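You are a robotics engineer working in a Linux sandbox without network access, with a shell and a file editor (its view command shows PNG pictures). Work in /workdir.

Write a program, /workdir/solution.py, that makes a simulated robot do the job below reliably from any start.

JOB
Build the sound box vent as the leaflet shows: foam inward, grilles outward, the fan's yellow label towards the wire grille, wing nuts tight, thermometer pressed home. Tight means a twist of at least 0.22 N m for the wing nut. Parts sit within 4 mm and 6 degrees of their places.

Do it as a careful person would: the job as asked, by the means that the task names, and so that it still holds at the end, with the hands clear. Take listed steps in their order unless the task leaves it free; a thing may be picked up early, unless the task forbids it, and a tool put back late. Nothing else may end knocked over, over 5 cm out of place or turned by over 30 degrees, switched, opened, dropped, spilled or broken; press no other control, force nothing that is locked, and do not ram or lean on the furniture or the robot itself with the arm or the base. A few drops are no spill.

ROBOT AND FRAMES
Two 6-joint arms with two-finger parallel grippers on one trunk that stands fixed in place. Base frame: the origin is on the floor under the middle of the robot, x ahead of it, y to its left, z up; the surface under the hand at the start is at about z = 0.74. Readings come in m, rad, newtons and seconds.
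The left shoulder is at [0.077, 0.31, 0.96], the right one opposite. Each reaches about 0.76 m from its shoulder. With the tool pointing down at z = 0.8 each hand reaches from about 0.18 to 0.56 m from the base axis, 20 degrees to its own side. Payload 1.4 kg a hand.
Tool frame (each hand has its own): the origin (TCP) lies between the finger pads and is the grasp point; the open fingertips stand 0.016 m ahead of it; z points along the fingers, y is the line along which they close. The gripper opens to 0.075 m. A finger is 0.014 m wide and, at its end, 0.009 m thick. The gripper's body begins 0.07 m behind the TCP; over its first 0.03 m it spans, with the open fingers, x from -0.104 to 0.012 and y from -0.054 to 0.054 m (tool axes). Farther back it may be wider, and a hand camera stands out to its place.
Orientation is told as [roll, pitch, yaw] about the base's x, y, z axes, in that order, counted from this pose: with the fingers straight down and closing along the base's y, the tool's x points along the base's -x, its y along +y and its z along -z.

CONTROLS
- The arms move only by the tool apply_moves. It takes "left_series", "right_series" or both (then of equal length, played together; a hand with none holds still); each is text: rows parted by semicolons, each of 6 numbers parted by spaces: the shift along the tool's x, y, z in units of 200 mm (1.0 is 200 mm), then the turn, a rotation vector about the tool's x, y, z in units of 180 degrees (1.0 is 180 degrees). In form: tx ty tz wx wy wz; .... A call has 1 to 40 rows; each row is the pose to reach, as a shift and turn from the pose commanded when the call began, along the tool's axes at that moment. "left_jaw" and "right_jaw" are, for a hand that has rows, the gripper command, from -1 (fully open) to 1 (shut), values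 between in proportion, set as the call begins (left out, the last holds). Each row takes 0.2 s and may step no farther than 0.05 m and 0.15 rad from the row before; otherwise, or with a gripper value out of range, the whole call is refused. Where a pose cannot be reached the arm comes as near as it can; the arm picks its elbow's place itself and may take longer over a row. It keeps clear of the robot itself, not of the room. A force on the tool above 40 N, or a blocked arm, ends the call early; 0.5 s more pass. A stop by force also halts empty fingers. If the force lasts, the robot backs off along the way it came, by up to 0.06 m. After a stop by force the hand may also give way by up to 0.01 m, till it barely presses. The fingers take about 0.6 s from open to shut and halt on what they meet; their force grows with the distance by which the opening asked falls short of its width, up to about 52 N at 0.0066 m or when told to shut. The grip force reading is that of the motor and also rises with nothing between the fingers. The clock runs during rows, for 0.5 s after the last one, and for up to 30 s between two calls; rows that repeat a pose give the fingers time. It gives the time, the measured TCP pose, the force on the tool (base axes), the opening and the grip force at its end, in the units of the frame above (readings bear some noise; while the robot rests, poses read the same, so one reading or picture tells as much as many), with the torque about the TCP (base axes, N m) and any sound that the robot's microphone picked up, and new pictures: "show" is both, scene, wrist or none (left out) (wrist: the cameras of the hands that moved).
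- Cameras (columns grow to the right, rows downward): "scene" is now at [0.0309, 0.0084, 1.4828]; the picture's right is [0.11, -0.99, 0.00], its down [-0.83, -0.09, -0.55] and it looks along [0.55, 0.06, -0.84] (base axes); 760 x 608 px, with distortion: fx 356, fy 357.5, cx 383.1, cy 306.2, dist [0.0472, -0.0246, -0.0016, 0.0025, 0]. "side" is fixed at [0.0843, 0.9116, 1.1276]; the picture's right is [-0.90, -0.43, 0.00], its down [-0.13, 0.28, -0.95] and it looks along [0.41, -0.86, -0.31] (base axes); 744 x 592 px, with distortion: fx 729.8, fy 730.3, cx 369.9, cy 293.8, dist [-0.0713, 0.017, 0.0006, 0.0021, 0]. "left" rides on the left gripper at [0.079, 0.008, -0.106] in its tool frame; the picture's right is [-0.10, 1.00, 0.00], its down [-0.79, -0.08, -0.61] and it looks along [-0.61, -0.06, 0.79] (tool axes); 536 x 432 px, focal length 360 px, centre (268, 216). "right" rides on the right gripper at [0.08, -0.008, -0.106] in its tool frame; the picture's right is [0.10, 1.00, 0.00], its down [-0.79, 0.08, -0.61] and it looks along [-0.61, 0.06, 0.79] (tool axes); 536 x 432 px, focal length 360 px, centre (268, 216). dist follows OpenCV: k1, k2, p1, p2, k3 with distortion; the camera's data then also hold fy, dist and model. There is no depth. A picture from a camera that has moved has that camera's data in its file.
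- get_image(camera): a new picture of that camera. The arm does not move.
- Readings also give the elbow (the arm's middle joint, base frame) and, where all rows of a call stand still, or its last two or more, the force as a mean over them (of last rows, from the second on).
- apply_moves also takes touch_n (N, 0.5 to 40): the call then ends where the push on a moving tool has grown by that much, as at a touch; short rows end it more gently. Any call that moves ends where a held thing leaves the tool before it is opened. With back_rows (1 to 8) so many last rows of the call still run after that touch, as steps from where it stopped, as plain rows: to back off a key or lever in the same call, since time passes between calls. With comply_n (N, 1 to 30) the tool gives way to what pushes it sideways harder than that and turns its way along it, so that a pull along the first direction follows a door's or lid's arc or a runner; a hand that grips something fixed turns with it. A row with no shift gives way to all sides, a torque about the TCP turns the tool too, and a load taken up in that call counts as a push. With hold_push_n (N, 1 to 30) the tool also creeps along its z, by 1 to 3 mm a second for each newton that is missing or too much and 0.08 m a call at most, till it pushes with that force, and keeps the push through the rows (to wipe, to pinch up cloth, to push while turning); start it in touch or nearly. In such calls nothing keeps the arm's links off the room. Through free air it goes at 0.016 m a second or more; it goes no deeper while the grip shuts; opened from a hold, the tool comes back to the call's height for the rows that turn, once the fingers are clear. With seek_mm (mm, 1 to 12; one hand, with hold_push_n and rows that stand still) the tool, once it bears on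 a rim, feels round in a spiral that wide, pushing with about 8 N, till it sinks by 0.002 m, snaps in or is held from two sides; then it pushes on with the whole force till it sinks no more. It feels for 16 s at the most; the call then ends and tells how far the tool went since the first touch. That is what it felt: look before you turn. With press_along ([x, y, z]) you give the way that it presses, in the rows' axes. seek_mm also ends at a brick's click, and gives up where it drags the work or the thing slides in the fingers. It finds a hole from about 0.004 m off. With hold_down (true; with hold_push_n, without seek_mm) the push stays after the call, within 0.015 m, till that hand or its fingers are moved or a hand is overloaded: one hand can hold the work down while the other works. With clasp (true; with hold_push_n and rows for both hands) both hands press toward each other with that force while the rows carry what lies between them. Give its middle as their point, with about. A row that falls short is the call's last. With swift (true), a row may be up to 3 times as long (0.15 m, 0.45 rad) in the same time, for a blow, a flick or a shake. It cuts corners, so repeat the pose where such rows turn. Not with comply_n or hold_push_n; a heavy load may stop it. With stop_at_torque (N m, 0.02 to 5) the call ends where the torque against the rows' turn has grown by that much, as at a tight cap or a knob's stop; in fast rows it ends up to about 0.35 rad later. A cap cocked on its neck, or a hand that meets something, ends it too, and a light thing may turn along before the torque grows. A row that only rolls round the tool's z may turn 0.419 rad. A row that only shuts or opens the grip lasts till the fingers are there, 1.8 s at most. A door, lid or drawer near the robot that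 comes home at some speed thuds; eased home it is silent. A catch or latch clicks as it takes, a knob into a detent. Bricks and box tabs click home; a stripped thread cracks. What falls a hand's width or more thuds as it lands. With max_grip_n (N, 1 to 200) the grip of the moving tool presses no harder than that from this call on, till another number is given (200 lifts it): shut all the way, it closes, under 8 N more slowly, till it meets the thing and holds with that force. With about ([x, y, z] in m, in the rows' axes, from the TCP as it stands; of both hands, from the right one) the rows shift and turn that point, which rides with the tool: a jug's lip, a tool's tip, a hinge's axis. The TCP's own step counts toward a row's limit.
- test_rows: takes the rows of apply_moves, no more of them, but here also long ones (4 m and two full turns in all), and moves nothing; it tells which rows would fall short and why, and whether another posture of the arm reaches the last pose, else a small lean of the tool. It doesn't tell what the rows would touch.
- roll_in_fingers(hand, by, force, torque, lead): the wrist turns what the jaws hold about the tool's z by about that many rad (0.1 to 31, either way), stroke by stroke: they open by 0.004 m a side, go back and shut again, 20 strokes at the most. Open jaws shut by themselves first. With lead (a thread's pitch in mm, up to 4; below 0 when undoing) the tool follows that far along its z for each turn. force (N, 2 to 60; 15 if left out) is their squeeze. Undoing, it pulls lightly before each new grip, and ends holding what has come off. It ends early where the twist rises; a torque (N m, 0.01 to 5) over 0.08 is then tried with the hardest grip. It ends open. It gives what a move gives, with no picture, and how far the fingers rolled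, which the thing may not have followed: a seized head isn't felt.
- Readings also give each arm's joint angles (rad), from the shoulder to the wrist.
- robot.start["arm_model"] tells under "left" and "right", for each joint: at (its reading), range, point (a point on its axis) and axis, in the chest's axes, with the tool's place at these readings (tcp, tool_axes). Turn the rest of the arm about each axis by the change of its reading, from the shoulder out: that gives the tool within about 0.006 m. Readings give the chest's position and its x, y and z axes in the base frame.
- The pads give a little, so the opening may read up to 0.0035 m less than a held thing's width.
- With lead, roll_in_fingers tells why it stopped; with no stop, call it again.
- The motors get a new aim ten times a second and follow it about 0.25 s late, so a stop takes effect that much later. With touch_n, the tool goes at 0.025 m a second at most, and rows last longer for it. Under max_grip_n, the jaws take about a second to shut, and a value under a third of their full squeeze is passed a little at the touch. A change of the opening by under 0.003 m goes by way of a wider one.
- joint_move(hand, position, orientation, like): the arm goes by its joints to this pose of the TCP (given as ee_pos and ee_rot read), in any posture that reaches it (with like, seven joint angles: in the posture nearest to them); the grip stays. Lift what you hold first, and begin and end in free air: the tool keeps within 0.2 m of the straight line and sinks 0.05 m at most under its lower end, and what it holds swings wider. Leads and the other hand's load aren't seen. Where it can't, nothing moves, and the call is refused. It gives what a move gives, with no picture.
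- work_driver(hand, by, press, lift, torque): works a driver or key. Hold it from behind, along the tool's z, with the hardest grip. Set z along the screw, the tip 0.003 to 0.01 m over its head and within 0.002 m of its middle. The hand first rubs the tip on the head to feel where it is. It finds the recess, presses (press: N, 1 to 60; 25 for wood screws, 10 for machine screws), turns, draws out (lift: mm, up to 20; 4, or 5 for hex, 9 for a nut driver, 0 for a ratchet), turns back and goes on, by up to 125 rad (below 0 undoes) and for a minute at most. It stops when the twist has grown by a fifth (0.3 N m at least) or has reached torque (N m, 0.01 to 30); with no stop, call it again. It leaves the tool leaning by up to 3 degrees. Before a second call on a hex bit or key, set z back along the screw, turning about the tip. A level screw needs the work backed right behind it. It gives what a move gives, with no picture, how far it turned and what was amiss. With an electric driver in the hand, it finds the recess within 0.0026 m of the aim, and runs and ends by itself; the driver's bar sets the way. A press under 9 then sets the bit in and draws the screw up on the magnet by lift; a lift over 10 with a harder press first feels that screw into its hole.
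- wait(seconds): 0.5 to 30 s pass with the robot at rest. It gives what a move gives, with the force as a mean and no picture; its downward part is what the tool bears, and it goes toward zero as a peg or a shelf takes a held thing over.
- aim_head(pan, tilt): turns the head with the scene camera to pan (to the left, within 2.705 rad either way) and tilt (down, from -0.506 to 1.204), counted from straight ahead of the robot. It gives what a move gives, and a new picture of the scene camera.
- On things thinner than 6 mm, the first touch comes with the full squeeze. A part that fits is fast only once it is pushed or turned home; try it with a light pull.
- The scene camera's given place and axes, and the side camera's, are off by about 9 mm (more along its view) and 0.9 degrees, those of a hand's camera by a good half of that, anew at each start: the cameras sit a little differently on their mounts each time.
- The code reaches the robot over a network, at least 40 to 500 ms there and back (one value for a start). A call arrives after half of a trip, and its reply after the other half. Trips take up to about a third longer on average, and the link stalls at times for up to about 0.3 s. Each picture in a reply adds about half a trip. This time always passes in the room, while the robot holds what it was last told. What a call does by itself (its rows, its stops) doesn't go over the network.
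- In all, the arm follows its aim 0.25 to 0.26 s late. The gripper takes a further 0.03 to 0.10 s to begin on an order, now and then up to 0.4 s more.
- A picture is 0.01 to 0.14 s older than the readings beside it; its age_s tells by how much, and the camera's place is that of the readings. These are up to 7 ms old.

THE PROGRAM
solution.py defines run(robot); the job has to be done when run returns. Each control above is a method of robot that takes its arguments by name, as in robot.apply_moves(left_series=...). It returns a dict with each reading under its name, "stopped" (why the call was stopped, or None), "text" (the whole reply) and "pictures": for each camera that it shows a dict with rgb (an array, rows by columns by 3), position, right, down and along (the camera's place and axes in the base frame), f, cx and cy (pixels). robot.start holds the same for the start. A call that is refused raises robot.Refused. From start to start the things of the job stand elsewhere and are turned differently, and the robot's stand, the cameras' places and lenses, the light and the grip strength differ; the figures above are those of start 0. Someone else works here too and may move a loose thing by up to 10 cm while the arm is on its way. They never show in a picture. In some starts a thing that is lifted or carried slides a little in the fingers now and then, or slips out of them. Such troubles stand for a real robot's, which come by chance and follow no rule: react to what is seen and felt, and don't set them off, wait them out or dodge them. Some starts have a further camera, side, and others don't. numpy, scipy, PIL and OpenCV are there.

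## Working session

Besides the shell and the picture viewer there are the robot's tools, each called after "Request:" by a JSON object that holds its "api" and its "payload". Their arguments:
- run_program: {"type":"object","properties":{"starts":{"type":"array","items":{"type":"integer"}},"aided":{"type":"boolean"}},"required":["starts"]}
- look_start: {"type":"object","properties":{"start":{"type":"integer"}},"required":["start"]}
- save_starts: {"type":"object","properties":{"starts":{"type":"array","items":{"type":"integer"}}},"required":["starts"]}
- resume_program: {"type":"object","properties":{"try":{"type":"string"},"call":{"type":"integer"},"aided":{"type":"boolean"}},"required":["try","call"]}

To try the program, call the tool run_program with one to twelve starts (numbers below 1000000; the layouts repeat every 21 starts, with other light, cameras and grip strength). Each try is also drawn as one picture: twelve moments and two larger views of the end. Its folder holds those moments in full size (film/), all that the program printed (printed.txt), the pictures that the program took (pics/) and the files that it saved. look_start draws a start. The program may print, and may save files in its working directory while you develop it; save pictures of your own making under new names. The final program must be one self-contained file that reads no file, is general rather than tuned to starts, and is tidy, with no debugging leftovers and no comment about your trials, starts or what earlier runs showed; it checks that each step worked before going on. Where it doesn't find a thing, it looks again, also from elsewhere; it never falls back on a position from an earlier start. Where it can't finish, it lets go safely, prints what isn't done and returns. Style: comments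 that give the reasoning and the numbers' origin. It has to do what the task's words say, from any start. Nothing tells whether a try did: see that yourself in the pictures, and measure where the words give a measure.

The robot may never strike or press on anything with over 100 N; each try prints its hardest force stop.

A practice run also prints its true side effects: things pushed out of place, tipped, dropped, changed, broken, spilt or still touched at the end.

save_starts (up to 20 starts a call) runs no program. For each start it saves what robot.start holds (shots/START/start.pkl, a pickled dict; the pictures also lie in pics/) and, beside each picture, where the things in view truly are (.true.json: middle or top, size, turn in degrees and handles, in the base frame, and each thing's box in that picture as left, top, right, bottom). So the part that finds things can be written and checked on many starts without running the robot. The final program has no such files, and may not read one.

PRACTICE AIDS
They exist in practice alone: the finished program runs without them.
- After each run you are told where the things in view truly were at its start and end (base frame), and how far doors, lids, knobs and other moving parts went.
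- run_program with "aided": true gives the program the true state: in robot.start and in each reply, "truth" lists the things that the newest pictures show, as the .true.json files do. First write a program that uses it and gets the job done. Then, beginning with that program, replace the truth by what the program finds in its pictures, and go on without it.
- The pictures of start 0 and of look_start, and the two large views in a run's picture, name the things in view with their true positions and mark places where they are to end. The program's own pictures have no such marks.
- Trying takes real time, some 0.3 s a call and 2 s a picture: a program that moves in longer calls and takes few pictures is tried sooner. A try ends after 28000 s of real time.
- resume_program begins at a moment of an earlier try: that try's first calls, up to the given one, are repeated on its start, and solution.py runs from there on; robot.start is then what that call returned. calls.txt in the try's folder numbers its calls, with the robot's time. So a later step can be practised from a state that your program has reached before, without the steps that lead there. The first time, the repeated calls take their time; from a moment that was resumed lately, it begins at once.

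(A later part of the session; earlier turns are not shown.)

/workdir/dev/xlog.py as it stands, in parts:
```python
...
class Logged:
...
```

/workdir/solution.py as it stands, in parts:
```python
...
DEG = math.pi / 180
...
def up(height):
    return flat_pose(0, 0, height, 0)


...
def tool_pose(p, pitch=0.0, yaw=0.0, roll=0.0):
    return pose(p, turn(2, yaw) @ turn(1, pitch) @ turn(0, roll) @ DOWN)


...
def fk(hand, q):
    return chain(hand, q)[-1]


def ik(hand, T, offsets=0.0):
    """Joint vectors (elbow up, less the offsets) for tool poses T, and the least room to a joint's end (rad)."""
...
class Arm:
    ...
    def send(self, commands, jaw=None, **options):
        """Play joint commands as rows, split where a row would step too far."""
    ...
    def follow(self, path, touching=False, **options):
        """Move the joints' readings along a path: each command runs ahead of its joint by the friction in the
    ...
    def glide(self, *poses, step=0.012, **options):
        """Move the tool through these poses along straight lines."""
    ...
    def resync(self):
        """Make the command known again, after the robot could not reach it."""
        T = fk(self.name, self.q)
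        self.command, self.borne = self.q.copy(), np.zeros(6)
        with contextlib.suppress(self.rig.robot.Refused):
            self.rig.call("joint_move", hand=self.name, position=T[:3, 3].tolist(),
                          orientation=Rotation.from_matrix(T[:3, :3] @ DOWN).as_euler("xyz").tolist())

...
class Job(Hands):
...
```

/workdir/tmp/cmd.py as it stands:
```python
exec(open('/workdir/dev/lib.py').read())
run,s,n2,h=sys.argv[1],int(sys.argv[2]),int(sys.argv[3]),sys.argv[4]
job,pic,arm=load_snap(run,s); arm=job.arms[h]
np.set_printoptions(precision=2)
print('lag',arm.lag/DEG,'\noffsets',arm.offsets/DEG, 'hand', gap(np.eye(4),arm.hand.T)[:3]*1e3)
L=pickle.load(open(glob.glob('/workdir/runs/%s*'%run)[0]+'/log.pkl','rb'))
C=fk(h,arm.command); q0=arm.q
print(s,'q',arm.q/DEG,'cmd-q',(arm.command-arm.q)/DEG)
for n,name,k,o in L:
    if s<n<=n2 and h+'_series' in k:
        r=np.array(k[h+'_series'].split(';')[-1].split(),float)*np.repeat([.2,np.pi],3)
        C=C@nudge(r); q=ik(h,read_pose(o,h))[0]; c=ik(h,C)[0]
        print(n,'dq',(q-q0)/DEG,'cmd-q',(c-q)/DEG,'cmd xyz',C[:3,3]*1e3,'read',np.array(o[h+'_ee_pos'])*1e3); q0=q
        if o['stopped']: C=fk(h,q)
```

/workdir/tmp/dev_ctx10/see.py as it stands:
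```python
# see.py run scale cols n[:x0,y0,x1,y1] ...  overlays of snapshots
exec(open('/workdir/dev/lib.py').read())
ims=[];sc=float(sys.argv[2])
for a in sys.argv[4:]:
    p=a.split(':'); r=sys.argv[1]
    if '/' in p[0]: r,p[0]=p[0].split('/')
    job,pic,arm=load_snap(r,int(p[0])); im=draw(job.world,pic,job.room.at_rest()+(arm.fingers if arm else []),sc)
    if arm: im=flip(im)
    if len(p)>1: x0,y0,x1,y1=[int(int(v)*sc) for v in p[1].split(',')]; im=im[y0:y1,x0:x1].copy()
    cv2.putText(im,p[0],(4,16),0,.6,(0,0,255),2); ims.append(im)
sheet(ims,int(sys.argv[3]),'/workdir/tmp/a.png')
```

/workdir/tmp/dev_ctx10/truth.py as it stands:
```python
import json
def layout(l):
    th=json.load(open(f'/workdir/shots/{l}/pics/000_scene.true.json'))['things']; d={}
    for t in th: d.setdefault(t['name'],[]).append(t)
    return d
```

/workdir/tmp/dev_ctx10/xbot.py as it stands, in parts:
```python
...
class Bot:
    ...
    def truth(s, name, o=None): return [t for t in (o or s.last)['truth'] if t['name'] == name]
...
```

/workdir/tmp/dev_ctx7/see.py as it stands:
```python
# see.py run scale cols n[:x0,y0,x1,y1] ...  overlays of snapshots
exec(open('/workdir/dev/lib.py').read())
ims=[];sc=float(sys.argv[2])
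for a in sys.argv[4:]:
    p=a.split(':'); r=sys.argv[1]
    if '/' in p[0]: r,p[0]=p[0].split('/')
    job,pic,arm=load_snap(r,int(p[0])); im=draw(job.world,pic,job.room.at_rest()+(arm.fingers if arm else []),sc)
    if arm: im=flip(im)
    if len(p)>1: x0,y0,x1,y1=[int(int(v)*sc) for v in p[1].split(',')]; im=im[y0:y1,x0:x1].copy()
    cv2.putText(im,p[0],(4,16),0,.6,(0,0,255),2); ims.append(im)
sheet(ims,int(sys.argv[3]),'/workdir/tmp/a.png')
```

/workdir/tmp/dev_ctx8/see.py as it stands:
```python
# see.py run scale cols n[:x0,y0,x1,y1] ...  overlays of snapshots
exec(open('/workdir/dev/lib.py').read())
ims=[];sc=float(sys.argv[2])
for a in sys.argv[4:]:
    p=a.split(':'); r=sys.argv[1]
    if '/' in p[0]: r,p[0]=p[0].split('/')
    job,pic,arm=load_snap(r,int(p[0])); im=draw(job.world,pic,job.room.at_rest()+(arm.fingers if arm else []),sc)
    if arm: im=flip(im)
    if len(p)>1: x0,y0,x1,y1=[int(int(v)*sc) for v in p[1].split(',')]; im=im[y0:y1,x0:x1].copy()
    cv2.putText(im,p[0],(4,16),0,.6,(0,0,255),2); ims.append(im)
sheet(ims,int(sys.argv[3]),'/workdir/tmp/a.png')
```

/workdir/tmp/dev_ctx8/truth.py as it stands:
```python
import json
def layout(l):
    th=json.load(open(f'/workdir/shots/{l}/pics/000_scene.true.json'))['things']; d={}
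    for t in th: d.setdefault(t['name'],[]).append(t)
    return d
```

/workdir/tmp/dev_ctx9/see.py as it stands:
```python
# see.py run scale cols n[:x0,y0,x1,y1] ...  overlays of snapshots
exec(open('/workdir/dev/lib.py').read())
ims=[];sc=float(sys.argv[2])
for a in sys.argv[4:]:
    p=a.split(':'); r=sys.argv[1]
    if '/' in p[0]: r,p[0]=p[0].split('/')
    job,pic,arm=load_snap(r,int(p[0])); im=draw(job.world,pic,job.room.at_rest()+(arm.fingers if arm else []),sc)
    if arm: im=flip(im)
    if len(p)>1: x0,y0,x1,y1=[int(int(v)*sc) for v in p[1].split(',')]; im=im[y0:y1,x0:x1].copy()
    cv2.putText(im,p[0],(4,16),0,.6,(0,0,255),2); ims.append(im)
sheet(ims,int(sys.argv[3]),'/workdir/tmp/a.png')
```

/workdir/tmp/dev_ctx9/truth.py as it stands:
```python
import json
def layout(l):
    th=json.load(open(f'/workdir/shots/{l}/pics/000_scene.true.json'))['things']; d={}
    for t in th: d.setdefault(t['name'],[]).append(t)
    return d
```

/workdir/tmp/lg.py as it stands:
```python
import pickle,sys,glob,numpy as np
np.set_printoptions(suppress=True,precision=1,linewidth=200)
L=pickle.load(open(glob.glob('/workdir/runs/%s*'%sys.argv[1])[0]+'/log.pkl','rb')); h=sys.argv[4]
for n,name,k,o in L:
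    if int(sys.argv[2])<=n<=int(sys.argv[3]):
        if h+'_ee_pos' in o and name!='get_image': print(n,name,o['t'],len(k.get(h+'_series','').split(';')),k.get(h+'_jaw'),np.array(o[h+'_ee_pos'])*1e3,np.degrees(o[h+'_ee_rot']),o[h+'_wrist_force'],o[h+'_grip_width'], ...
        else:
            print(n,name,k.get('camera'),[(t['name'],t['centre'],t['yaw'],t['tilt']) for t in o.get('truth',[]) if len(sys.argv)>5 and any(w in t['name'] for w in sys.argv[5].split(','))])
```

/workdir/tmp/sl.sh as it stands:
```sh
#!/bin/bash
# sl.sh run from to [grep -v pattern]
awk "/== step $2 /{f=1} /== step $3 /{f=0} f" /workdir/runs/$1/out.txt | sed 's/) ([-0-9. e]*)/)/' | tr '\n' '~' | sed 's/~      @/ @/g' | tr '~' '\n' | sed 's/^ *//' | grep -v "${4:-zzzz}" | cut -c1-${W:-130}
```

```bash
cd /workdir; W=150 tmp/sl.sh 030_start216 12 99 "confirm lid 1\|inspect" | head -150
```

```text
== step 12  call 106 cpu 76.99 t 265.50
glance left 0.65 0.86 [-2.5 -0.6 2.0] [0.7 0.5 0.3] @108
loosened after 0 0
glance left 0.39 0 [0.0 0.0 0.0] [0.0 0.0 0.0] @110
find lid False 3.39 (0.83 136181.59 57677.47) 10993 [717.7 50.0 754.3] [-0.0 -0.0 1.0] -93.31
truth lid [707.0 44.0 755.0] -94.00 0 belief off [10.7 6.0 -0.7]
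elbow None
plan drag [717.7 50.0] 0.008 60 ([605.0 60.0 -92.3])
plan rake lid left 8 8.07 [717.7 50.0 754.3] [-92.0 -4.6] [0.8 0.2 -0.5] 13.30
glance left 0.39 0.60 [0.1 -5.3 1.3] [0.9 0.4 -0.5] @112
stroked [2.8 -16.9 -1.4] [4.9 -2.2 -1.7]
glance left 0.51 0.76 [0.6 -2.4 -1.9] [-0.2 0.6 0.5] @120
find lid False 3.36 (0.88 128044.46 54017.28) 10081 [639.8 39.2 754.1] [-0.0 -0.0 1.0] -74.62
truth lid [631.0 35.0 755.0] -75.00 0 belief off [8.8 4.2 -0.9]
plan lid ((left [-3.0 0.0 32.0] [0.7 0.0 -0.7] floor425,30,-92)) 11.18 2 8.00
elbow 44.14
plan lid ((left [-10.7 0.0 32.5] [0.7 0.0 -0.7] floor425,30,-92)) 10.68 2 12.00
glance left 0.43 0.66 [-0.3 1.7 -1.6] [0.3 -0.1 -0.2] @122
width 0.0236 0.0204 grip off [-0.2 0.2 0.2] [-0.0 0.0 0.1]
glance left 0.44 0.92 [1.4 1.1 -0.0] [-0.1 0.2 -0.2] @131
glance right 0.57 0.66 [-4.9 -6.8 -0.4] [-0.5 0.4 0.4] @134
aim [0.0 -0.8 -1.0] [-0.0 -0.1 0.1]
aim [0.5 -1.5 1.3] [0.1 0.0 0.0]
aim [1.2 -0.6 -1.4] [0.0 0.1 -0.1]
down 26.23 [0.5 -0.3 26.2] [0.1 -0.1 -0.1] [-0.3 -0.6 -1.4]
down 13.02 [1.7 -0.3 13.0] [0.5 -0.4 -0.2] [0.4 -0.3 -1.3]
down 1.20 [2.0 0.6 1.2] [0.6 -0.2 -0.4] [-0.4 -0.6 -0.1]
down 1.00 [2.1 0.6 1.0] [0.6 -0.3 -0.5] [0.1 0.0 1.7]
glance left 0.47 0.81 [0.4 -2.5 -0.8] [0.5 1.0 0.1] @148
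lies [0.8 -0.2 0.7] [0.4 0.3 -0.0]
truth lid [417.0 26.0 859.0] -92.00 0 belief off [7.4 2.3 -1.0]
== step 13 (0) call 148 cpu 95.01 t 368.60
plan buffer ((right [0.0 -2.3 18.8] [0.0 0.3 -1.0] floor347,-106,-92)) 4.93 3 0
glance right 0.34 0.61 [-2.3 -7.8 -1.3] [0.3 0.0 0.0] @151
confirm buffer 1 0.98 2363.76 0.95 [-0.2 0.3 0.0] [0.1 -0.0 0.1]
width 0.0196 0.022 grip off [-3.0 0.4 -3.9] [0.2 -0.2 -0.3]
glance right 0.45 0.69 [-6.7 2.2 4.4] [1.0 0.8 -0.1] @160
confirm buffer 1 0.91 2558.02 0.93 [-0.1 -0.3 -0.0] [0.3 0.1 -0.0]
aim [-0.5 2.5 -0.3] [-0.5 -0.2 -0.4]
aim [-1.1 1.9 -0.2] [-0.3 0.3 -0.1]
aim [0.3 0.9 1.5] [-0.0 -0.2 -0.0]
down 20.76 [-1.6 0.9 20.8] [-0.0 0.4 0.1] [0.4 0.7 6.2]
down 20.89 [-3.5 3.7 20.9] [0.8 0.1 -0.5] [0.1 1.4 7.9]
glance right 0.44 0.68 [1.9 0.8 0.8] [0.3 0.3 -0.4] @172
confirm buffer 1 0.94 2559.86 0.94 [-0.0 -0.0 -0.0] [0.2 0.0 -0.0]
aim [0.1 0.8 -1.6] [-0.1 0.3 -0.0]
down 16.60 [0.1 0.7 16.6] [0.0 0.1 -0.3] [0.7 0.3 1.9]
down 2.37 [-0.1 0.8 2.4] [-0.0 0.0 -0.4] [-0.2 0.0 1.8]
down -2.23 [-0.4 1.1 -2.2] [0.1 0.1 -0.4] [0.2 0.5 2.4]
glance right 0.41 0.63 [0.7 -0.7 0.2] [0.3 0.4 -0.3] @180
confirm buffer 1 0.95 2078.22 0.91 [-0.5 0.7 -0.3] [0.0 -0.1 0.0]
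lies [-0.5 0.6 -0.3] [0.0 -0.1 -0.0]
truth buffer [338.0 -108.0 856.0] 177.00 0 belief off [7.6 2.4 -0.8]
== step 17 (0) call 180 cpu 101.52 t 430.60
plan nut ((right [-2.3 0.0 20.3] [0.3 0.0 -1.0] floor345,-106,128)) 3.65 2 0
glance right 0.39 0.54 [-8.9 6.2 -2.7] [-0.6 -0.9 0.1] @182
confirm nut 1 0.60 1471.59 0.86 [-0.5 0.0 -0.0] [-0.1 -0.0 0.1]
width 0.0134 0.014 grip off [1.3 -0.2 -0.5] [0.2 -0.0 -0.1]
glance right 0.47 0.72 [5.0 -7.0 0.1] [-0.1 0.2 0.3] @189
confirm nut 1 0.44 1798.11 0.72 [0.1 -0.1 -0.2] [0.0 -0.9 -0.1]
confirm nut 4 0.58 1724.51 0.84 [3.8 -0.2 1.3] [-0.1 -2.4 0.6]
aim [2.1 0.4 -0.3] [0.5 0.1 0.1]
aim [-0.2 0.5 -0.1] [0.0 -0.0 -0.0]
down 7.92 [-1.2 -1.0 7.9] [-0.2 -0.1 -0.3] [0.9 0.0 6.3]
down 1.06 [-0.5 -2.0 1.1] [-0.8 -0.4 1.0] [-1.9 -1.9 4.1]
down 0.70 [-0.4 -2.3 0.7] [-0.9 -0.0 1.0] [-1.7 -0.8 6.2]
twist 0 180.00 176.57 473.00 [0.4 3.8 -0.2] -0.03694 0 [-2.5 -2.0 -0.4] [15.0 -2.0 6.0] 13.40
twist 0 0 3.98 476.20 [-0.1 -0.3 -0.1] 0.13 0 [-3.2 -0.5 0.0] [2.0 -5.0 0.0] 55.90
twist 1 180.00 176.57 480.00 [-1.7 3.9 0.3] 0.009182 0 [-2.1 -2.2 -0.6] [13.0 1.0 4.0] 13.50
twist 1 0 3.92 483.40 [-0.5 1.0 0.6] -0.58 0 [-2.8 -0.9 -0.1] [-2.0 -1.0 -1.0] 55.90
twist 2 180.00 176.51 487.40 [-1.3 3.7 1.2] -0.62 0 [-1.8 -1.1 0.3] [7.0 5.0 9.0] 13.20
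twist 2 0 3.93 490.70 [0.5 0.8 -0.1] 0.25 0 [-1.5 -1.7 -0.8] [0.0 -5.0 0.0] 55.70
twist 3 180.00 176.56 494.70 [-1.3 3.4 0.0] 0.34 0 [-1.2 -2.4 -0.8] [14.0 1.0 9.0] 13.00
twist 3 0 4.06 498.10 [0.8 0.6 0.7] -0.74 0 [-3.2 -0.8 -0.4] [3.0 -2.0 0.0] 56.00
twist 4 180.00 176.69 502.10 [-0.2 3.0 1.6] -0.89 0 [-2.1 -2.3 -1.4] [11.0 -5.0 9.0] 13.20
twist 4 0 4.06 505.60 [-0.6 -0.1 -0.3] 1.12 0 [-2.6 -0.3 0.1] [-5.0 -2.0 -4.0] 55.90
twist 5 180.00 176.60 509.40 [-0.1 3.4 -1.0] 0.75 0 [-2.4 -3.4 0.8] [37.0 -3.0 7.0] 12.50
twist 5 0 4.03 512.80 [0.2 0.8 -0.7] 0.45 0 [-1.6 -0.9 -0.6] [-3.0 -6.0 0.0] 56.20
twist 6 180.00 178.05 517.00 [-0.0 3.1 -0.4] -0.16 0 [-2.0 -2.6 0.1] [32.0 9.0 8.0] 13.00
twist 6 0 3.94 520.20 [0.4 0.1 -0.2] -0.35 0 [-2.0 -1.3 -0.6] [-2.0 -4.0 0.0] 56.10
twist 7 180.00 176.58 524.00 [1.1 3.0 0.4] -0.89 0 [-2.2 -1.9 0.7] [36.0 5.0 5.0] 12.90
twist 7 0 4.06 527.40 [-0.1 -0.1 0.2] -0.36 0 [-2.7 -1.4 -1.6] [-3.0 -5.0 -2.0] 56.60
twist 8 180.00 176.73 531.50 [0.8 2.8 0.8] -0.99 0 [-0.9 -2.1 0.1] [41.0 3.0 5.0] 13.00
twist 8 0 3.92 534.70 [0.1 -0.6 -0.3] 0.35 0 [-2.0 -0.6 -0.8] [-3.0 -1.0 0.0] 56.70
twist 9 180.00 176.63 538.70 [1.3 2.9 -0.8] 0.13 0 [-1.8 -2.3 -0.1] [43.0 6.0 7.0] 12.80
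twist 9 0 3.92 542.10 [0.4 0.7 -0.5] 0.16 0 [-2.7 -0.7 0.1] [-4.0 -1.0 1.0] 56.50
twist 10 180.00 178.17 546.30 [1.4 2.9 -0.5] -0.27 0 [-1.6 -2.4 0.4] [41.0 4.0 9.0] 13.10
glance right 0.47 0.70 [-1.3 1.0 1.8] [1.4 0.1 -0.3] @221
wings 2.11 (0.68 1536.61 1508.21) [-0.1 -0.3 0.2] [-0.1 -0.3 21.0]
truth nut [337.0 -108.0 870.0] -32.00 0 belief off [6.0 2.4 -0.9]
truth lid [416.0 27.0 858.0] -93.00 0 belief off [5.4 2.2 -0.7]
== step 24 (0) call 221 cpu 106.24 t 550.40
glance right 0.46 0.73 [-1.1 0.6 1.9] [0.1 0.2 -0.1] @223
confirm nut 1 0.69 1522.30 0.98 [-0.1 -0.2 0.1] [0.1 -0.0 -0.1]
width 0.0135 0.014 grip off [-1.0 0.7 0.3] [-0.0 -0.2 0.1]
twist 10 161.03 160.59 563.00 [-0.7 -0.3 -0.1] 0.28 0 [-2.6 -2.0 0.3] [12.0 -13.0 2.0] 13.50
twist 10 180.00 179.32 566.20 [-0.3 -0.6 0.3] -0.22 0 [-1.8 -2.0 -0.2] [3.0 -6.0 9.0] 13.50
twist 10 0 4.04 569.40 [0.8 0.8 0.6] -0.79 0 [-2.0 -0.6 -0.8] [-3.0 -6.0 1.0] 56.10
twist 11 60.00 59.64 578.60 [1.0 4.3 -1.0] 1.18 0 [1.9 1.2 0.4] [-6.0 9.0 5.0] 13.40
twist 11 120.00 119.44 586.50 [0.9 1.4 0.4] -0.06742 0 [-2.1 -1.1 0.3] [2.0 -9.0 8.0] 13.40
twist 11 180.00 179.34 594.30 [-0.8 -0.4 2.2] -1.28 0 [-2.2 -1.6 -0.5] [0.0 3.0 6.0] 13.40
twist 11 0 3.98 597.50 [1.4 -0.0 1.1] -0.91 0 [-1.7 -1.0 -0.5] [-4.0 -3.0 0.0] 56.40
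twist 12 60.00 59.44 610.50 [1.0 3.9 -0.4] 1.28 0 [2.0 0.6 -1.4] [14.0 6.0 11.0] 13.30
twist 12 120.00 119.50 618.40 [1.1 1.7 0.9] 0.006951 0 [-1.6 -1.4 -0.2] [10.0 -7.0 6.0] 13.30
twist 12 180.00 179.28 626.20 [-0.7 0.1 2.4] -0.91 0 [-0.8 -2.7 -1.1] [-5.0 12.0 7.0] 13.30
twist 12 0 3.90 629.60 [1.0 -0.2 0.8] 0.17 0 [-3.4 -1.0 0.3] [-2.0 -3.0 -2.0] 55.90
twist 13 60.00 59.12 642.50 [-0.4 2.6 -1.1] 2.23 0 [1.9 1.6 -0.2] [-2.0 -9.0 6.0] 13.30
twist 13 120.00 119.33 650.30 [-1.0 1.8 0.2] 1.18 0 [-1.9 -1.2 -0.2] [-14.0 -3.0 7.0] 13.30
twist 13 180.00 179.40 658.20 [-1.9 0.8 1.8] -0.09144 0 [-1.6 -2.0 -0.4] [7.0 -5.0 8.0] 13.30
twist 13 0 4.05 661.40 [0.7 -0.3 0.5] 0.36 0 [-2.2 -1.1 -0.7] [0.0 -4.0 -1.0] 56.50
twist 14 60.00 59.42 673.80 [-1.3 3.1 -0.9] 2.06 0 [2.0 0.0 0.7] [8.0 4.0 5.0] 13.20
twist 14 120.00 119.31 681.60 [-1.5 2.0 0.4] 0.87 0 [-1.9 -0.1 -0.1] [-11.0 -6.0 10.0] 13.20
twist 14 180.00 179.60 689.50 [-1.4 1.2 1.3] -0.03993 0 [-1.3 -0.9 -0.6] [-1.0 -2.0 5.0] 12.50
twist 14 0 3.98 692.90 [0.6 -0.4 0.6] 0.04256 0 [-3.2 -1.4 0.0] [-3.0 0.0 -3.0] 56.40
twist 15 60.00 59.17 707.00 [-1.8 2.1 -0.7] 1.94 0 [2.1 2.0 0.5] [-8.0 2.0 8.0] 12.50
twist 15 120.00 119.53 718.00 [-2.7 2.4 0.7] 0.92 0 [-1.3 -1.7 0.7] [4.0 -19.0 5.0] 12.50
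twist 15 180.00 179.51 727.50 [-2.8 2.0 1.9] -0.20 0 [-1.3 -2.1 0.3] [-5.0 -4.0 6.0] 12.60
twist 15 0 4.04 730.70 [0.3 0.5 0.2] 0.47 0 [-2.5 -1.0 -1.7] [-3.0 0.0 -3.0] 56.10
twist 16 60.00 59.31 743.50 [-2.7 2.0 -0.7] 1.89 0 [0.5 1.5 0.1] [-1.0 -3.0 8.0] 12.50
twist 16 120.00 119.28 751.40 [-3.4 2.3 0.3] 1.12 0 [-1.0 -0.7 -0.6] [-4.0 -8.0 8.0] 12.50
twist 16 180.00 179.19 759.20 [-3.2 2.2 1.5] 0.009024 0 [-1.5 -1.9 1.2] [-4.0 2.0 9.0] 12.50
twist 16 0 2.04 762.60 [0.6 1.0 1.0] -0.70 0 [-1.8 -0.3 0.2] [0.0 -6.0 -3.0] 56.10
!! 255 stopped stopped in row 7 (right hand): the torque grew by the amount asked; the commanded pose is now the measured one
twist 17 60.00 3.23 765.20 [2.0 1.2 -0.1] 0.48 0 [-0.7 0.4 0.2] [-16.0 25.0 -7.0] 12.60
twist 17 5.23 4.09 766.20 [0.7 2.6 1.1] -0.32 0 [-4.5 -1.9 1.2] [19.0 -10.0 5.0] 12.60
twist 17 7.23 6.06 767.20 [0.1 2.6 0.5] 0.46 0 [0.8 1.8 1.6] [-8.0 6.0 10.0] 12.60
twist 17 9.23 8.16 768.20 [0.8 2.4 0.2] 0.59 0 [1.8 1.4 1.6] [-9.0 4.0 9.0] 12.60
twist 17 11.23 10.04 769.20 [0.1 2.3 0.4] 0.55 0 [1.0 1.0 1.6] [0.0 -8.0 7.0] 12.60
twist 17 13.23 12.04 770.20 [0.1 2.2 0.3] 0.64 0 [1.4 1.0 1.1] [1.0 2.0 9.0] 12.60
twist 17 15.23 14.13 771.30 [0.7 1.8 0.2] 0.56 0 [1.8 2.9 1.0] [-18.0 11.0 7.0] 12.60
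twist 17 17.23 16.00 772.30 [0.3 1.8 0.4] 0.53 0 [1.8 2.6 1.4] [-14.0 16.0 7.0] 12.60
twist 17 19.23 18.17 773.40 [0.2 1.6 0.3] 0.62 0 [1.3 2.6 1.6] [-7.0 6.0 9.0] 12.60
twist 17 79.23 77.98 781.40 [-3.1 0.2 0.8] 1.07 0 [2.8 2.2 1.1] [-4.0 18.0 11.0] 12.60
twist 17 139.23 137.92 789.20 [-4.1 2.6 2.6] -0.37 0 [-1.5 -1.4 -0.2] [-12.0 8.0 10.0] 12.60
twist 17 180.00 178.75 794.80 [-3.8 3.1 3.3] -1.09 0 [-1.5 -1.5 -0.2] [4.0 0.0 8.0] 12.60
twist 17 0 3.57 798.10 [5.8 -3.0 1.2] -1.88 0 [-1.9 -1.7 -0.8] [-1.0 -2.0 2.0] 56.20
twist 18 60.00 58.93 812.50 [2.6 -0.1 1.1] 0.49 0 [1.0 1.0 -0.2] [-5.0 -6.0 10.0] 12.40
twist 18 120.00 118.23 820.40 [0.5 1.2 3.1] -0.90 0 [-2.1 -1.2 -0.2] [4.0 17.0 13.0] 12.40
twist 18 180.00 178.22 828.60 [0.3 2.7 4.0] -1.68 0 [-2.5 -0.9 -0.8] [7.0 2.0 23.0] 12.40
FAILED 24 lf.turn_to(0, 0.35, 2, jaw=0.056)
```

```bash
cd /workdir; W=150 tmp/sl.sh 030_start220 5 99 "inspect\|^File\|^$\|\^\^" | head -90
```

```text
== step 5 (baffle 0) call 86 cpu 72.37 t 221.70
loosened after 0.35 0.36
glance left 0.50 0.35 [6.3 7.8 1.6] [-1.5 0.5 0.8] @88
find baffle False 2.18 (0.72 5315.19 3406.17) 5401 [778.5 352.7 786.9] [-0.0 -0.0 1.0] 18.29
truth baffle [781.0 354.0 788.0] 19.00 0 belief off [-2.5 -1.3 -1.1]
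plan baffle ((left [-25.3 0.0 82.8] [0.9 0.0 -0.4] table370,600,80) (left [0.0 0.0 72.3] [0.1 0.0 -1.0] floor383,164,-1)) 13.48 3 12.00
loosened after 0.22 0.18
glance left 0.34 0.22 [0.0 0.0 0.0] [0.0 0.0 0.0] @90
confirm baffle 1 0.13 6191.89 0.57 [0.2 -0.4 -0.1] [0.0 -0.0 0.8]
confirm baffle 4 0.13 6789.64 0.66 [7.5 -7.9 0.2] [-0.0 0.2 3.4]
TROUBLE the baffle is not where it was 90
glance left 0.49 0.76 [18.8 2.1 -6.9] [0.0 -0.2 0.3] @93
find baffle False 2.83 (0.72 7159.21 3862.01) 8641 [779.8 357.7 787.5] [-0.0 -0.0 1.0] -162.29
truth baffle [781.0 354.0 788.0] 19.00 0 belief off [-1.2 3.7 -0.5]
plan baffle ((left [25.0 0.0 84.7] [-0.9 0.0 -0.3] table370,600,180) (left [0.0 0.0 72.3] [-0.1 -0.0 -1.0] floor383,165,179)) 13.10 3 12.00
loosened after 0.12 0.28
glance left 0.33 0.12 [0.0 0.0 0.0] [0.0 0.0 0.0] @95
confirm baffle 1 0.08462 8231.03 0.38 [-0.8 2.6 0.0] [-0.0 -0.0 0.9]
confirm baffle 4 0.17 9136.62 0.52 [7.5 10.5 0.2] [0.1 0.0 2.6]
TROUBLE the baffle is not where it was 95
find rack False 3.05 (0.72 48025.79 22305.77) 2545 [509.2 414.1 749.0] [0.0 0.0 1.0] -0.15
find tray False 3.18 (0.79 23409.49 10647.71) 11953 [483.4 -212.2 759.0] [-0.0 -0.0 1.0] 10.23
find floor False 3.29 (0.78 28735.80 13279.69) 9937 [368.5 112.3 807.0] [-0.0 0.0 1.0] -90.66
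find lid False 3.63 (0.85 16619.35 7137.11) 11233 [657.9 123.6 754.0] [-0.0 0.0 1.0] -90.48
loosened after 0.43 0.73
glance left 0.53 0.73 [19.0 3.2 -9.9] [-0.6 -0.3 0.1] @100
find baffle False 2.76 (0.75 10346.54 6000.00) 8857 [779.7 358.6 788.0] [0.0 0.0 1.0] 18.13
truth baffle [781.0 354.0 788.0] 19.00 0 belief off [-1.3 4.6 0.0]
plan baffle ((left [-17.4 0.0 78.1] [0.9 0.0 -0.3] table370,600,-0) (left [0.0 0.0 72.3] [0.3 0.0 -1.0] floor383,165,-1)) 14.36 3 -24.00
loosened after 0.11 0.03347
glance left 0.54 0.11 [0.0 0.0 0.0] [0.0 0.0 0.0] @102
confirm baffle 1 0.46 16028.97 0.78 [1.1 -2.8 0.0] [0.0 -0.2 -2.7]
confirm baffle 4 0.85 15428.30 0.96 [24.7 -15.8 0.6] [-0.0 0.0 1.8]
!! 103 stopped stopped in row 4 (left hand): the arm was blocked; the commanded pose is now the measured one
TROUBLE stopped in row 4 (left hand): the arm was blocked; the commanded pose is now the measured one 104
!! 106 stopped stopped in row 22 (left hand): the arm was blocked (hand on something outside); the commanded pose is now the measured one
find baffle False 1.42 (0.50 461.48 380.91) 5504 [754.4 346.7 788.1] [-0.0 -0.0 1.0] -157.16
glance left 0.53 0.70 [10.5 6.6 -8.6] [-0.4 -0.4 0.4] @111
find baffle False 2.79 (0.77 6411.39 3758.53) 18317 [786.4 356.0 784.2] [0.0 -0.0 1.0] 18.02
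truth baffle [781.0 354.0 788.0] 19.00 0 belief off [5.4 2.0 -3.8]
plan baffle ((left [-21.7 0.0 83.7] [0.9 0.0 -0.4] table370,600,-20) (left [0.0 0.0 72.3] [0.0 0.0 -1.0] floor384,165,-1)) 14.53 4 -24.00
loosened after 0 0
glance left 0.56 0 [0.0 0.0 0.0] [0.0 0.0 0.0] @113
confirm baffle 1 0.76 10894.01 0.98 [11.4 -4.4 -1.1] [0.2 0.3 0.9]
!! 114 stopped stopped in row 3 (left hand): the arm was blocked; the commanded pose is now the measured one
TROUBLE stopped in row 3 (left hand): the arm was blocked; the commanded pose is now the measured one 115
!! 116 stopped stopped in row 5 (left hand): the arm was blocked; the commanded pose is now the measured one
!! 117 stopped stopped in row 38 (left hand): the arm was blocked; the commanded pose is now the measured one
loosened after 0.36 0.35
glance left 0.54 0.36 [8.5 3.3 -2.9] [0.6 0.6 1.0] @120
find baffle False 2.36 (0.64 11210.50 6689.48) 9289 [789.3 355.4 787.2] [0.0 -0.0 1.0] 16.57
truth baffle [781.0 354.0 788.0] 19.00 0 belief off [8.3 1.4 -0.8]
plan baffle ((left [-17.9 0.0 82.9] [1.0 0.0 -0.3] table470,600,-20) (left [0.0 0.0 72.3] [0.4 0.0 -0.9] floor384,166,-1)) 15.00 3 12.00
loosened after 0.31 0
glance left 0.41 0.31 [0.0 0.0 0.0] [0.0 0.0 0.0] @122
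confirm baffle 1 0.20 8267.27 0.18 [5.0 -2.0 0.0] [0.1 0.1 0.4]
confirm baffle 4 0.52 10464.98 0.77 [-3.4 -9.1 0.1] [0.0 -0.1 5.9]
loosened after 0 0
glance left 0.55 0 [0.0 0.0 0.0] [0.0 0.0 0.0] @124
confirm baffle 1 0.21 9290.17 0.77 [9.0 1.9 0.1] [0.1 0.1 -2.5]
confirm baffle 4 0.37 8656.92 0.79 [16.4 2.3 0.0] [0.8 0.4 -3.4]
!! 125 stopped stopped in row 4 (left hand): the arm was blocked; the commanded pose is now the measured one
TROUBLE stopped in row 4 (left hand): the arm was blocked; the commanded pose is now the measured one 126
!! 128 stopped stopped in row 20 (left hand): the arm was blocked; the commanded pose is now the measured one
find baffle False 1.22 (0.47 374.81 382.42) 5216 [751.9 344.8 787.8] [0.0 -0.0 1.0] -157.04
loosened after 0.33 0.57
glance left 0.56 0.57 [16.4 -5.6 -9.6] [-0.6 -0.4 0.4] @133
find baffle False 2.49 (0.68 9151.42 5655.01) 25037 [781.5 358.4 787.8] [0.0 -0.0 1.0] 18.24
truth baffle [782.0 354.0 788.0] 19.00 0 belief off [-0.5 4.4 -0.2]
plan baffle ((left [-26.2 0.0 81.0] [1.0 0.0 -0.3] table545,-250,-60) (right [0.0 0.0 72.3] [0.4 0.0 -0.9] floor384,166,-1)) 15.95 4 12.00
loosened after 0.20 0.18
glance left 0.31 0.20 [0.0 0.0 0.0] [0.0 0.0 0.0] @135
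confirm baffle 1 0.11 9394.19 0.21 [-0.5 -1.2 -0.2] [0.5 0.2 0.8]
confirm baffle 4 0.14 9338.66 0.23 [3.0 -7.8 -0.1] [1.8 0.4 -1.4]
TROUBLE the baffle is not where it was 135
find rack False 3.03 (0.71 47616.45 22334.82) 2545 [510.6 415.2 749.0] [0.0 -0.0 1.0] -0.20
find tray False 3.19 (0.78 23578.92 10710.68) 12001 [484.3 -211.2 759.0] [-0.0 0.0 1.0] 10.17
find floor False 3.34 (0.78 29777.42 13266.23) 10033 [370.0 113.5 806.5] [0.0 0.0 1.0] -90.74
find lid False 3.63 (0.85 16613.16 7131.67) 11377 [659.2 124.5 753.8] [-0.0 0.0 1.0] -90.54
loosened after 0.49 0.65
glance left 0.53 0.65 [4.0 3.7 -13.3] [-0.6 -2.3 0.4] @140
find baffle False 2.74 (0.72 11507.22 6312.76) 9145 [783.0 358.7 787.3] [0.0 -0.0 1.0] 18.76
truth baffle [782.0 354.0 788.0] 19.00 0 belief off [1.0 4.7 -0.7]
plan baffle ((left [-26.2 0.0 84.1] [0.9 0.0 -0.3] table370,600,-20) (left [0.0 0.0 72.3] [0.0 0.0 -1.0] floor384,166,-1)) 14.44 5 -24.00
loosened after 0.13 0.13
glance left 0.48 0.13 [0.0 0.0 0.0] [0.0 0.0 0.0] @142
confirm baffle 1 0.78 16032.91 0.97 [8.9 -4.5 0.0] [0.1 0.1 1.5]
loosened after 0 0.0337
glance left 0.50 0 [0.0 0.0 0.0] [0.0 0.0 0.0] @144
confirm baffle 1 0.84 11947.95 0.99 [4.9 -1.6 0.2] [0.0 -0.1 0.2]
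```

```bash
cd /workdir; export OMP_NUM_THREADS=1 OPENBLAS_NUM_THREADS=1; python dev/see.py 030_start220 0.7 4 88 90 93 95 102 113 122 124 135 142 144 140; python tmp/cmd.py 030_start220 100 107 left | cut -c1-190; python tmp/cmd.py 030_start220 111 117 left | cut -c1-190; python tmp/lg.py 030_start220 101 117 left | grep -v get_image | cut -c1-130
```

```text
lag [[-0.34 -1.4  -0.98 -0.98 -0.46 -0.49]
 [ 0.19  0.98  0.61  1.05  0.43  0.74]] 
offsets [-0.21 -2.93  3.6  -5.5   0.54  1.62] hand [19.34  2.71 -9.96]
100 q [ 12.    56.9   42.98  49.88 -17.09 -25.16] cmd-q [-0.07  1.74 -0.93 -0.2  -0.7  -0.53]
101 dq [ -5.48  15.76  -0.92 -45.56   4.5   19.28] cmd-q [-0.27  0.52 -0.4  -2.32  0.49  0.68] cmd xyz [771.44 346.81 841.56] read [764.9 348.5 837.3]
103 dq [ -1.12  13.69 -22.83  10.15   3.11   0.99] cmd-q [-0.35 -0.6  -2.49  0.35  0.44  0.84] cmd xyz [786.64 341.03 836.66] read [779.2 344.2 811.3]
105 dq [ 0.11 -1.18  1.21  7.75 -0.09 -0.03] cmd-q [-0.11  0.88 -3.7   2.97  0.09  0.03] cmd xyz [755.81 341.99 801.03] read [755.8 343.1 793.1]
106 dq [  8.23 -38.97  36.9   12.97 -12.66 -23.04] cmd-q [ 0.56  3.54 -0.52  5.78  0.34  1.09] cmd xyz [620.03 397.78 898.39] read [642.6 397.3 940.9]
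lag [[-0.2  -1.16 -0.97 -1.03 -0.6  -0.53]
 [ 0.19  1.04  0.64  0.94  0.4   0.69]] 
offsets [ 0.01 -2.92  3.63 -5.53  0.49  1.34] hand [10.15  5.07 -7.7 ]
111 q [ 15.91  37.94  68.97  46.79 -20.64 -31.61] cmd-q [ 0.02  1.13 -0.96 -1.11 -0.8  -0.6 ]
112 dq [-10.49  35.42 -30.38 -39.46   9.59  25.41] cmd-q [-0.1   1.36  0.63 -1.73  0.4   0.48] cmd xyz [768.02 339.39 829.47] read [768.3 339.9 845. ]
114 dq [  0.02  14.77 -22.52  11.96   1.14   0.4 ] cmd-q [-0.26 -3.83  2.5  -2.81  0.4   0.33] cmd xyz [780.66 341.93 834.98] read [770.  343.3 798.5]
116 dq [ 0.13 -1.83  1.16  6.16 -0.16 -0.04] cmd-q [-0.13  2.96 -0.48  3.09  0.16  0.04] cmd xyz [734.63 339.93 755.03] read [752.7 342.8 794. ]
117 dq [ 35.16 -82.32  76.51  55.88   9.87  -6.3 ] cmd-q [ 1.53 -2.57 -0.97 -0.65 -0.72 -1.75] cmd xyz [ 242.86  476.82 1022.62] read [ 243.9  469.8 1008.9]
101 apply_moves 296.8 13 -0.6605190859475203 [764.9 348.5 837.3] [ -1.9 -61.7  -5.7] [-2.4, -0.3, 0.1] 0.0621  []
103 apply_moves 300.4 4 None [779.2 344.2 811.3] [ -1.  -60.4  -4.4] [3.2, 0.5, -1.8] 0.0621 stopped in row 4 (left hand): the arm
104 joint_move 301.4 1 None [774.5 344.3 795.7] [ -1.5 -58.7  -3.9] [-0.8, 0.0, 0.1] 0.0621  []
105 apply_moves 303.3 5 None [755.8 343.1 793.1] [ -3.2 -52.7  -2.5] [3.0, -1.1, -0.3] 0.0621  []
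106 apply_moves 309.1 22 -1.0 [642.6 397.3 940.9] [  4.8 -45.7 -24.7] [-7.5, -2.1, 3.4] 0.0748 stopped in row 22 (left hand): the 
107 joint_move 310.1 1 None [640.6 396.6 932.6] [  4.1 -45.1 -24.2] [-0.8, -0.9, -0.5] 0.0748  []
108 apply_moves 314.9 20 -1.0 [ 248.7  479.  1023.3] [ 0.2 -6.2 28.8] [1.4, 1.0, 1.1] 0.0748  []
110 apply_moves 323.2 16 -1.0 [556.7 403.1 924.6] [ -2.5 -32.9 -19.8] [-3.1, -1.3, -0.7] 0.0748  []
112 apply_moves 335.4 19 -0.6605190859475203 [768.3 339.9 845. ] [  0.1 -61.3  -7.3] [1.1, 0.6, 0.3] 0.0619  []
114 apply_moves 338.5 3 None [770.  343.3 798.5] [ -1.1 -57.1  -5.1] [2.4, -0.1, -0.2] 0.0619 stopped in row 3 (left hand): the ar
115 joint_move 339.5 1 None [762.1 343.3 776.2] [ -1.9 -54.6  -4.4] [1.8, 0.7, -1.9] 0.0619  []
116 apply_moves 341.8 5 None [752.7 342.8 794. ] [ -2.8 -51.7  -3.7] [-2.9, -0.1, 1.1] 0.0619 stopped in row 5 (left hand): the ar
117 apply_moves 350.8 38 -0.6605190859475203 [ 243.9  469.8 1008.9] [ 0.  -1.  28.6] [-1.6, -1.6, -3.3] 0.0619 stopped in row 38 (
```

View /workdir/tmp/a.png

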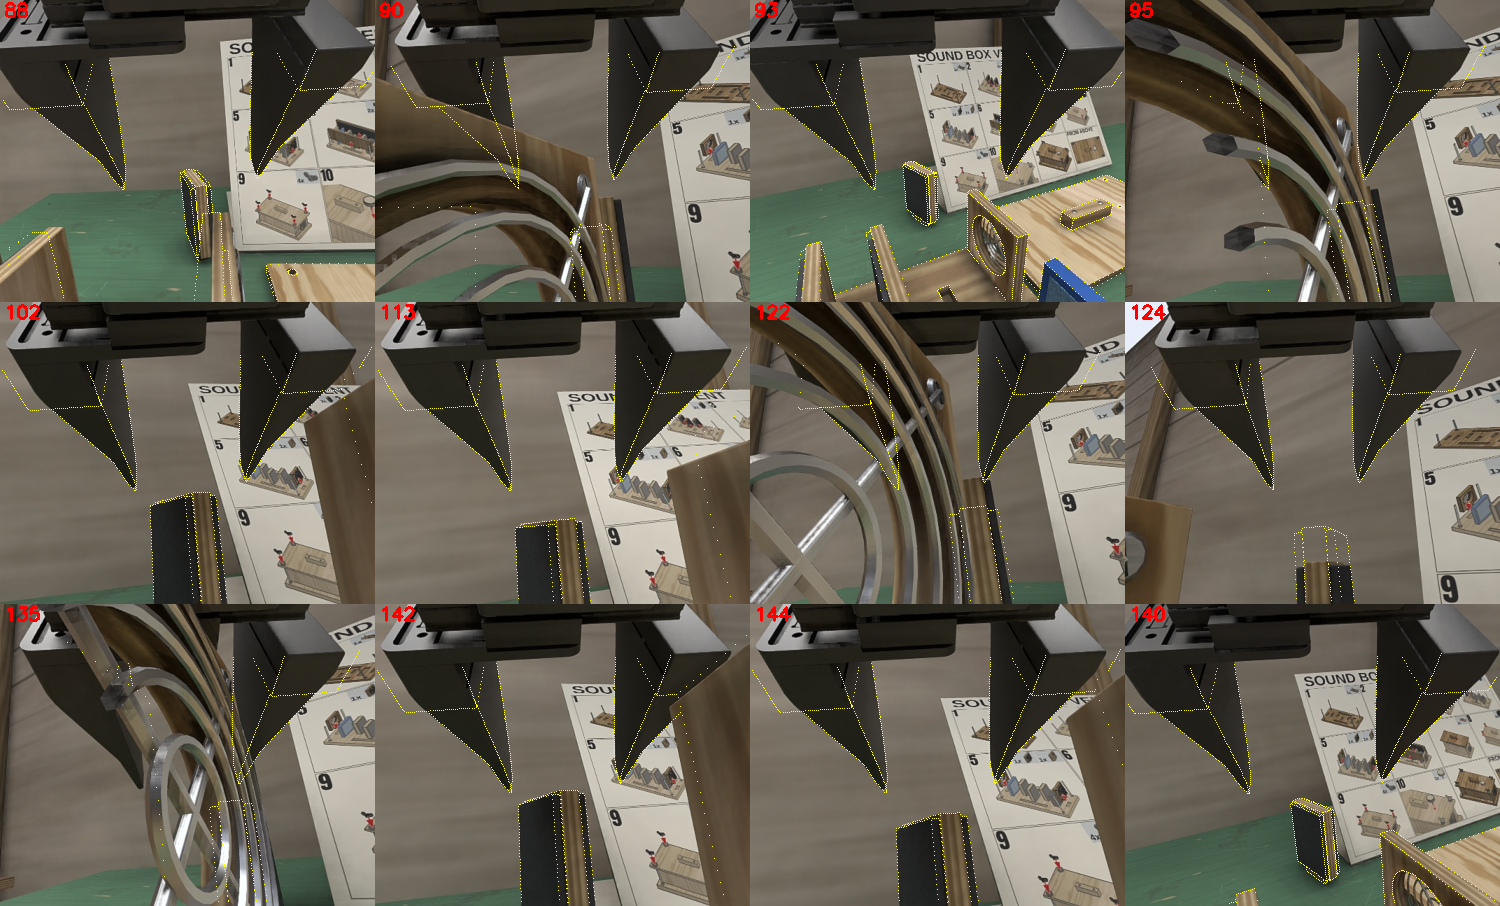

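```bash
cd /workdir; export OMP_NUM_THREADS=1 OPENBLAS_NUM_THREADS=1; for r in $(grep -l "plan baffle.*\[-\?[01].[0-9] 0.0 -0.[0-6]\]" runs/02*/out.txt); do echo "## $r"; grep -v "^ *@" $r | grep -A9 -B2 "plan baffle ((left \[[-0-9. ]*\] \[-\?[01].[0-9] -\?0.0 -0.[0-6]\]" | sed 's/^ *//' | cut -c1-135 | head -28; done 2>/dev/null | head -120; python - <<'E'
exec(open('/workdir/dev/lib.py').read()); exec(open('/workdir/dev/truth.py').read())
for l in range(21):
    D=layout(l); print(l,[ (np.round(t['centre'][:2],3).tolist(),round(float(np.linalg.norm(np.array(t['centre'][:2])-[.06,.3])),3),t['yaw']) for t in D['foam baffle'] if np.linalg.norm(np.array(t['centre'][:2])-[.06,.3])>.6],'grille',D['wire grille panel'][0]['centre'][:2])
E
```

```text
## runs/021_start85/out.txt
## runs/021_start87/out.txt
## runs/025_start133/out.txt
find baffle False 2.70 (0.67 13357.37 7317.45) (3.20 3.15 3.14 -0.01 1.74 3.17) 12173 [784.3 242.0 787.7] [-0.0 0.0 1.0] -29.09
truth baffle [790.0 237.0 788.0] 150.00 0 belief off [-5.7 5.0 -0.3]
plan baffle ((left [1.5 0.0 83.6] [1.0 0.0 -0.3] 32) (left [0.0 0.0 72.3] [0.3 0.0 -1.0] 1)) 14.33 3 24.00
loosened after 0.03275 0.06572
glance left 0.56 0.03275 [0.0 0.0 0.0] [0.0 0.0 0.0]
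confirm baffle 1 0.89 20075.79 0.96 [-3.2 0.6 -0.0] [0.0 0.1 -0.1]
width 0.0202 0.021 grip off [3.9 0.3 -0.3] [-0.0 0.4 -0.0]
loosened after 0.32 0.42
glance left 0.51 0.42 [-9.1 -9.5 7.0] [-1.3 1.3 3.3]
confirm baffle 1 0.77 22123.65 0.98 [1.3 -2.1 2.8] [-1.4 -0.7 0.6]
down 6.89 [5.2 9.6 6.9] [2.6 -2.2 -0.7] [-4.0 0.1 8.5]
loosened after 0.19 0.20
## runs/029_start199/out.txt
glance left 0.51 0.70 [7.1 5.1 -4.7] [-0.7 0.2 0.2]
find baffle False 2.70 (0.81 6761.71 4393.42) (2.97 3.00 0.42 2.04 1.99 2.96) 6341 [796.2 348.0 788.0] [0.0 0.0 1.0] 17.46
plan baffle ((left [-20.5 0.0 84.3] [1.0 0.0 -0.3] table420,375,-20) (left [0.0 0.0 72.3] [0.1 0.0 -1.0] floor354,110,-1)) 14.03 3 -24.
loosened after 0.44 0.56
glance left 0.56 0.56 [3.1 3.3 -9.7] [-0.0 0.3 0.2]
confirm baffle 1 0.85 13564.62 0.97 [3.9 -2.3 -0.4] [0.2 0.5 1.1]
width 0.0195 0.021 grip off [-6.1 3.9 -0.5] [-0.5 -0.6 -0.0]
glance left 0.55 0.66 [-3.7 1.6 -6.5] [-0.5 -0.5 0.7]
confirm baffle 1 0.85 12334.82 0.99 [8.6 8.5 3.9] [5.6 -2.2 1.0]
down 4.89 [9.0 1.4 4.9] [1.1 -2.0 -1.4] [-1.4 -0.8 5.0]
glance left 0.58 0.59 [-1.0 -0.3 -3.4] [-0.1 0.2 0.6]
confirm baffle 1 0.06156 5839.29 0.26 [0.2 2.1 -0.2] [-0.0 -0.1 -2.3]
0 [([0.703, 0.308], 0.643, 3.0)] grille [0.574, 0.212]
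1 [] grille [0.663, 0.259]
2 [([0.653, 0.12], 0.62, 93.0)] grille [0.578, 0.123]
3 [] grille [0.597, 0.3]
4 [([0.678, 0.383], 0.624, 1.0)] grille [0.692, 0.325]
5 [([0.645, 0.472], 0.61, 84.0)] grille [0.687, 0.214]
6 [([0.621, 0.557], 0.617, 16.0)] grille [0.678, 0.259]
7 [([0.656, 0.424], 0.609, 8.0), ([0.79, 0.237], 0.733, 150.0)] grille [0.678, 0.173]
8 [([0.783, 0.193], 0.731, -102.0)] grille [0.687, 0.167]
9 [([0.675, 0.266], 0.616, 89.0)] grille [0.566, 0.207]
10 [([0.781, 0.354], 0.723, 19.0)] grille [0.628, 0.323]
11 [] grille [0.657, 0.319]
12 [] grille [0.691, 0.24]
13 [] grille [0.567, 0.173]
14 [] grille [0.617, 0.163]
15 [([0.686, 0.307], 0.626, 175.0)] grille [0.567, 0.273]
16 [] grille [0.667, 0.266]
17 [] grille [0.578, 0.223]
18 [] grille [0.683, 0.122]
19 [([0.778, 0.342], 0.719, 64.0)] grille [0.666, 0.346]
20 [([0.724, 0.413], 0.674, 103.0)] grille [0.679, 0.155]
```

```bash
cd /workdir; cat > tmp/exp1.py <<'E'

def run(robot):
    R = Logged(robot); job = Job(R); arm = job.arms['left']; out = []
    def rep(tag, r=None):
        C, T = fk('left', arm.command), fk('left', arm.q)
        print('%-14s' % tag, 'cmd', (arm.command[1:4] / DEG).round(1), 'q-cmd', ((arm.q - arm.command)[1:4] / DEG).round(1), 'xyz', ((T - C)[:3, 3] * 1e3).round(0), (r or {}).get('stopped') or '', 'reach' in (r or {}).get('text', ''), R.t)
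    def at(q3, z=0.93, pitch=65):
        rs = np.linspace(0.55, 0.76, 2000); az = 35 * DEG
        T = tool_pose(np.stack([0.06 + rs * math.cos(az), 0.3 + rs * math.sin(az), z + 0 * rs], 1), -pitch * DEG * np.ones(len(rs)), az * np.ones(len(rs)))
        q = ik('left', T)[0]; return q[np.abs(q[:, 2] - q3 * DEG).argmin()]
    def go(tag, q, n):
        rep(tag, arm.follow(list(np.linspace(arm.q, q, n + 1)[1:]), learn=False))
    arm.follow([ik('left', up(0.05) @ arm.pose)[0], at(70, 1.05), at(70)], learn=False); rep('start')
    for q3, n in ((50, 6), (40, 4), (30, 4), (25, 3), (20, 3)):
        go('out %d' % q3, at(q3), n)
        go(' up', at(q3, 0.95), 3); go(' down', at(q3), 3)
    go('back 40', at(40), 8); go('fast 19', at(19), 2); go(' up', at(19, 0.95), 3); go(' down', at(19), 3)
    go('back 40', at(40), 8); go('slow 19', at(19), 14); go(' up', at(19, 0.95), 8)
    rep(' still', arm.send([arm.command] * 2)); rep(' still', arm.send([arm.command] * 2))
    arm.resync(); rep('resync'); go(' up', at(19, 0.95), 3)
    go('back 40', at(40), 8); arm.resync(); rep('resync')
    rep('glide', arm.glide(fk('left', at(20)), learn=False))
    go('back 40', at(40), 8); go('fast 19', at(19), 2); go('back 70', at(70, 1.0), 8)
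E
cat dev/k[0-9].py dev/xlog.py tmp/exp1.py > solution.py; echo 'MODE="full"' >> solution.py; cat mk.sh
```

```text
#!/bin/bash
cd /workdir; cat dev/k[0-9].py dev/xlog.py > solution.py
echo "MODE = ${1:-'full'}" >> solution.py
python -c "import ast;ast.parse(open('solution.py').read())"
```

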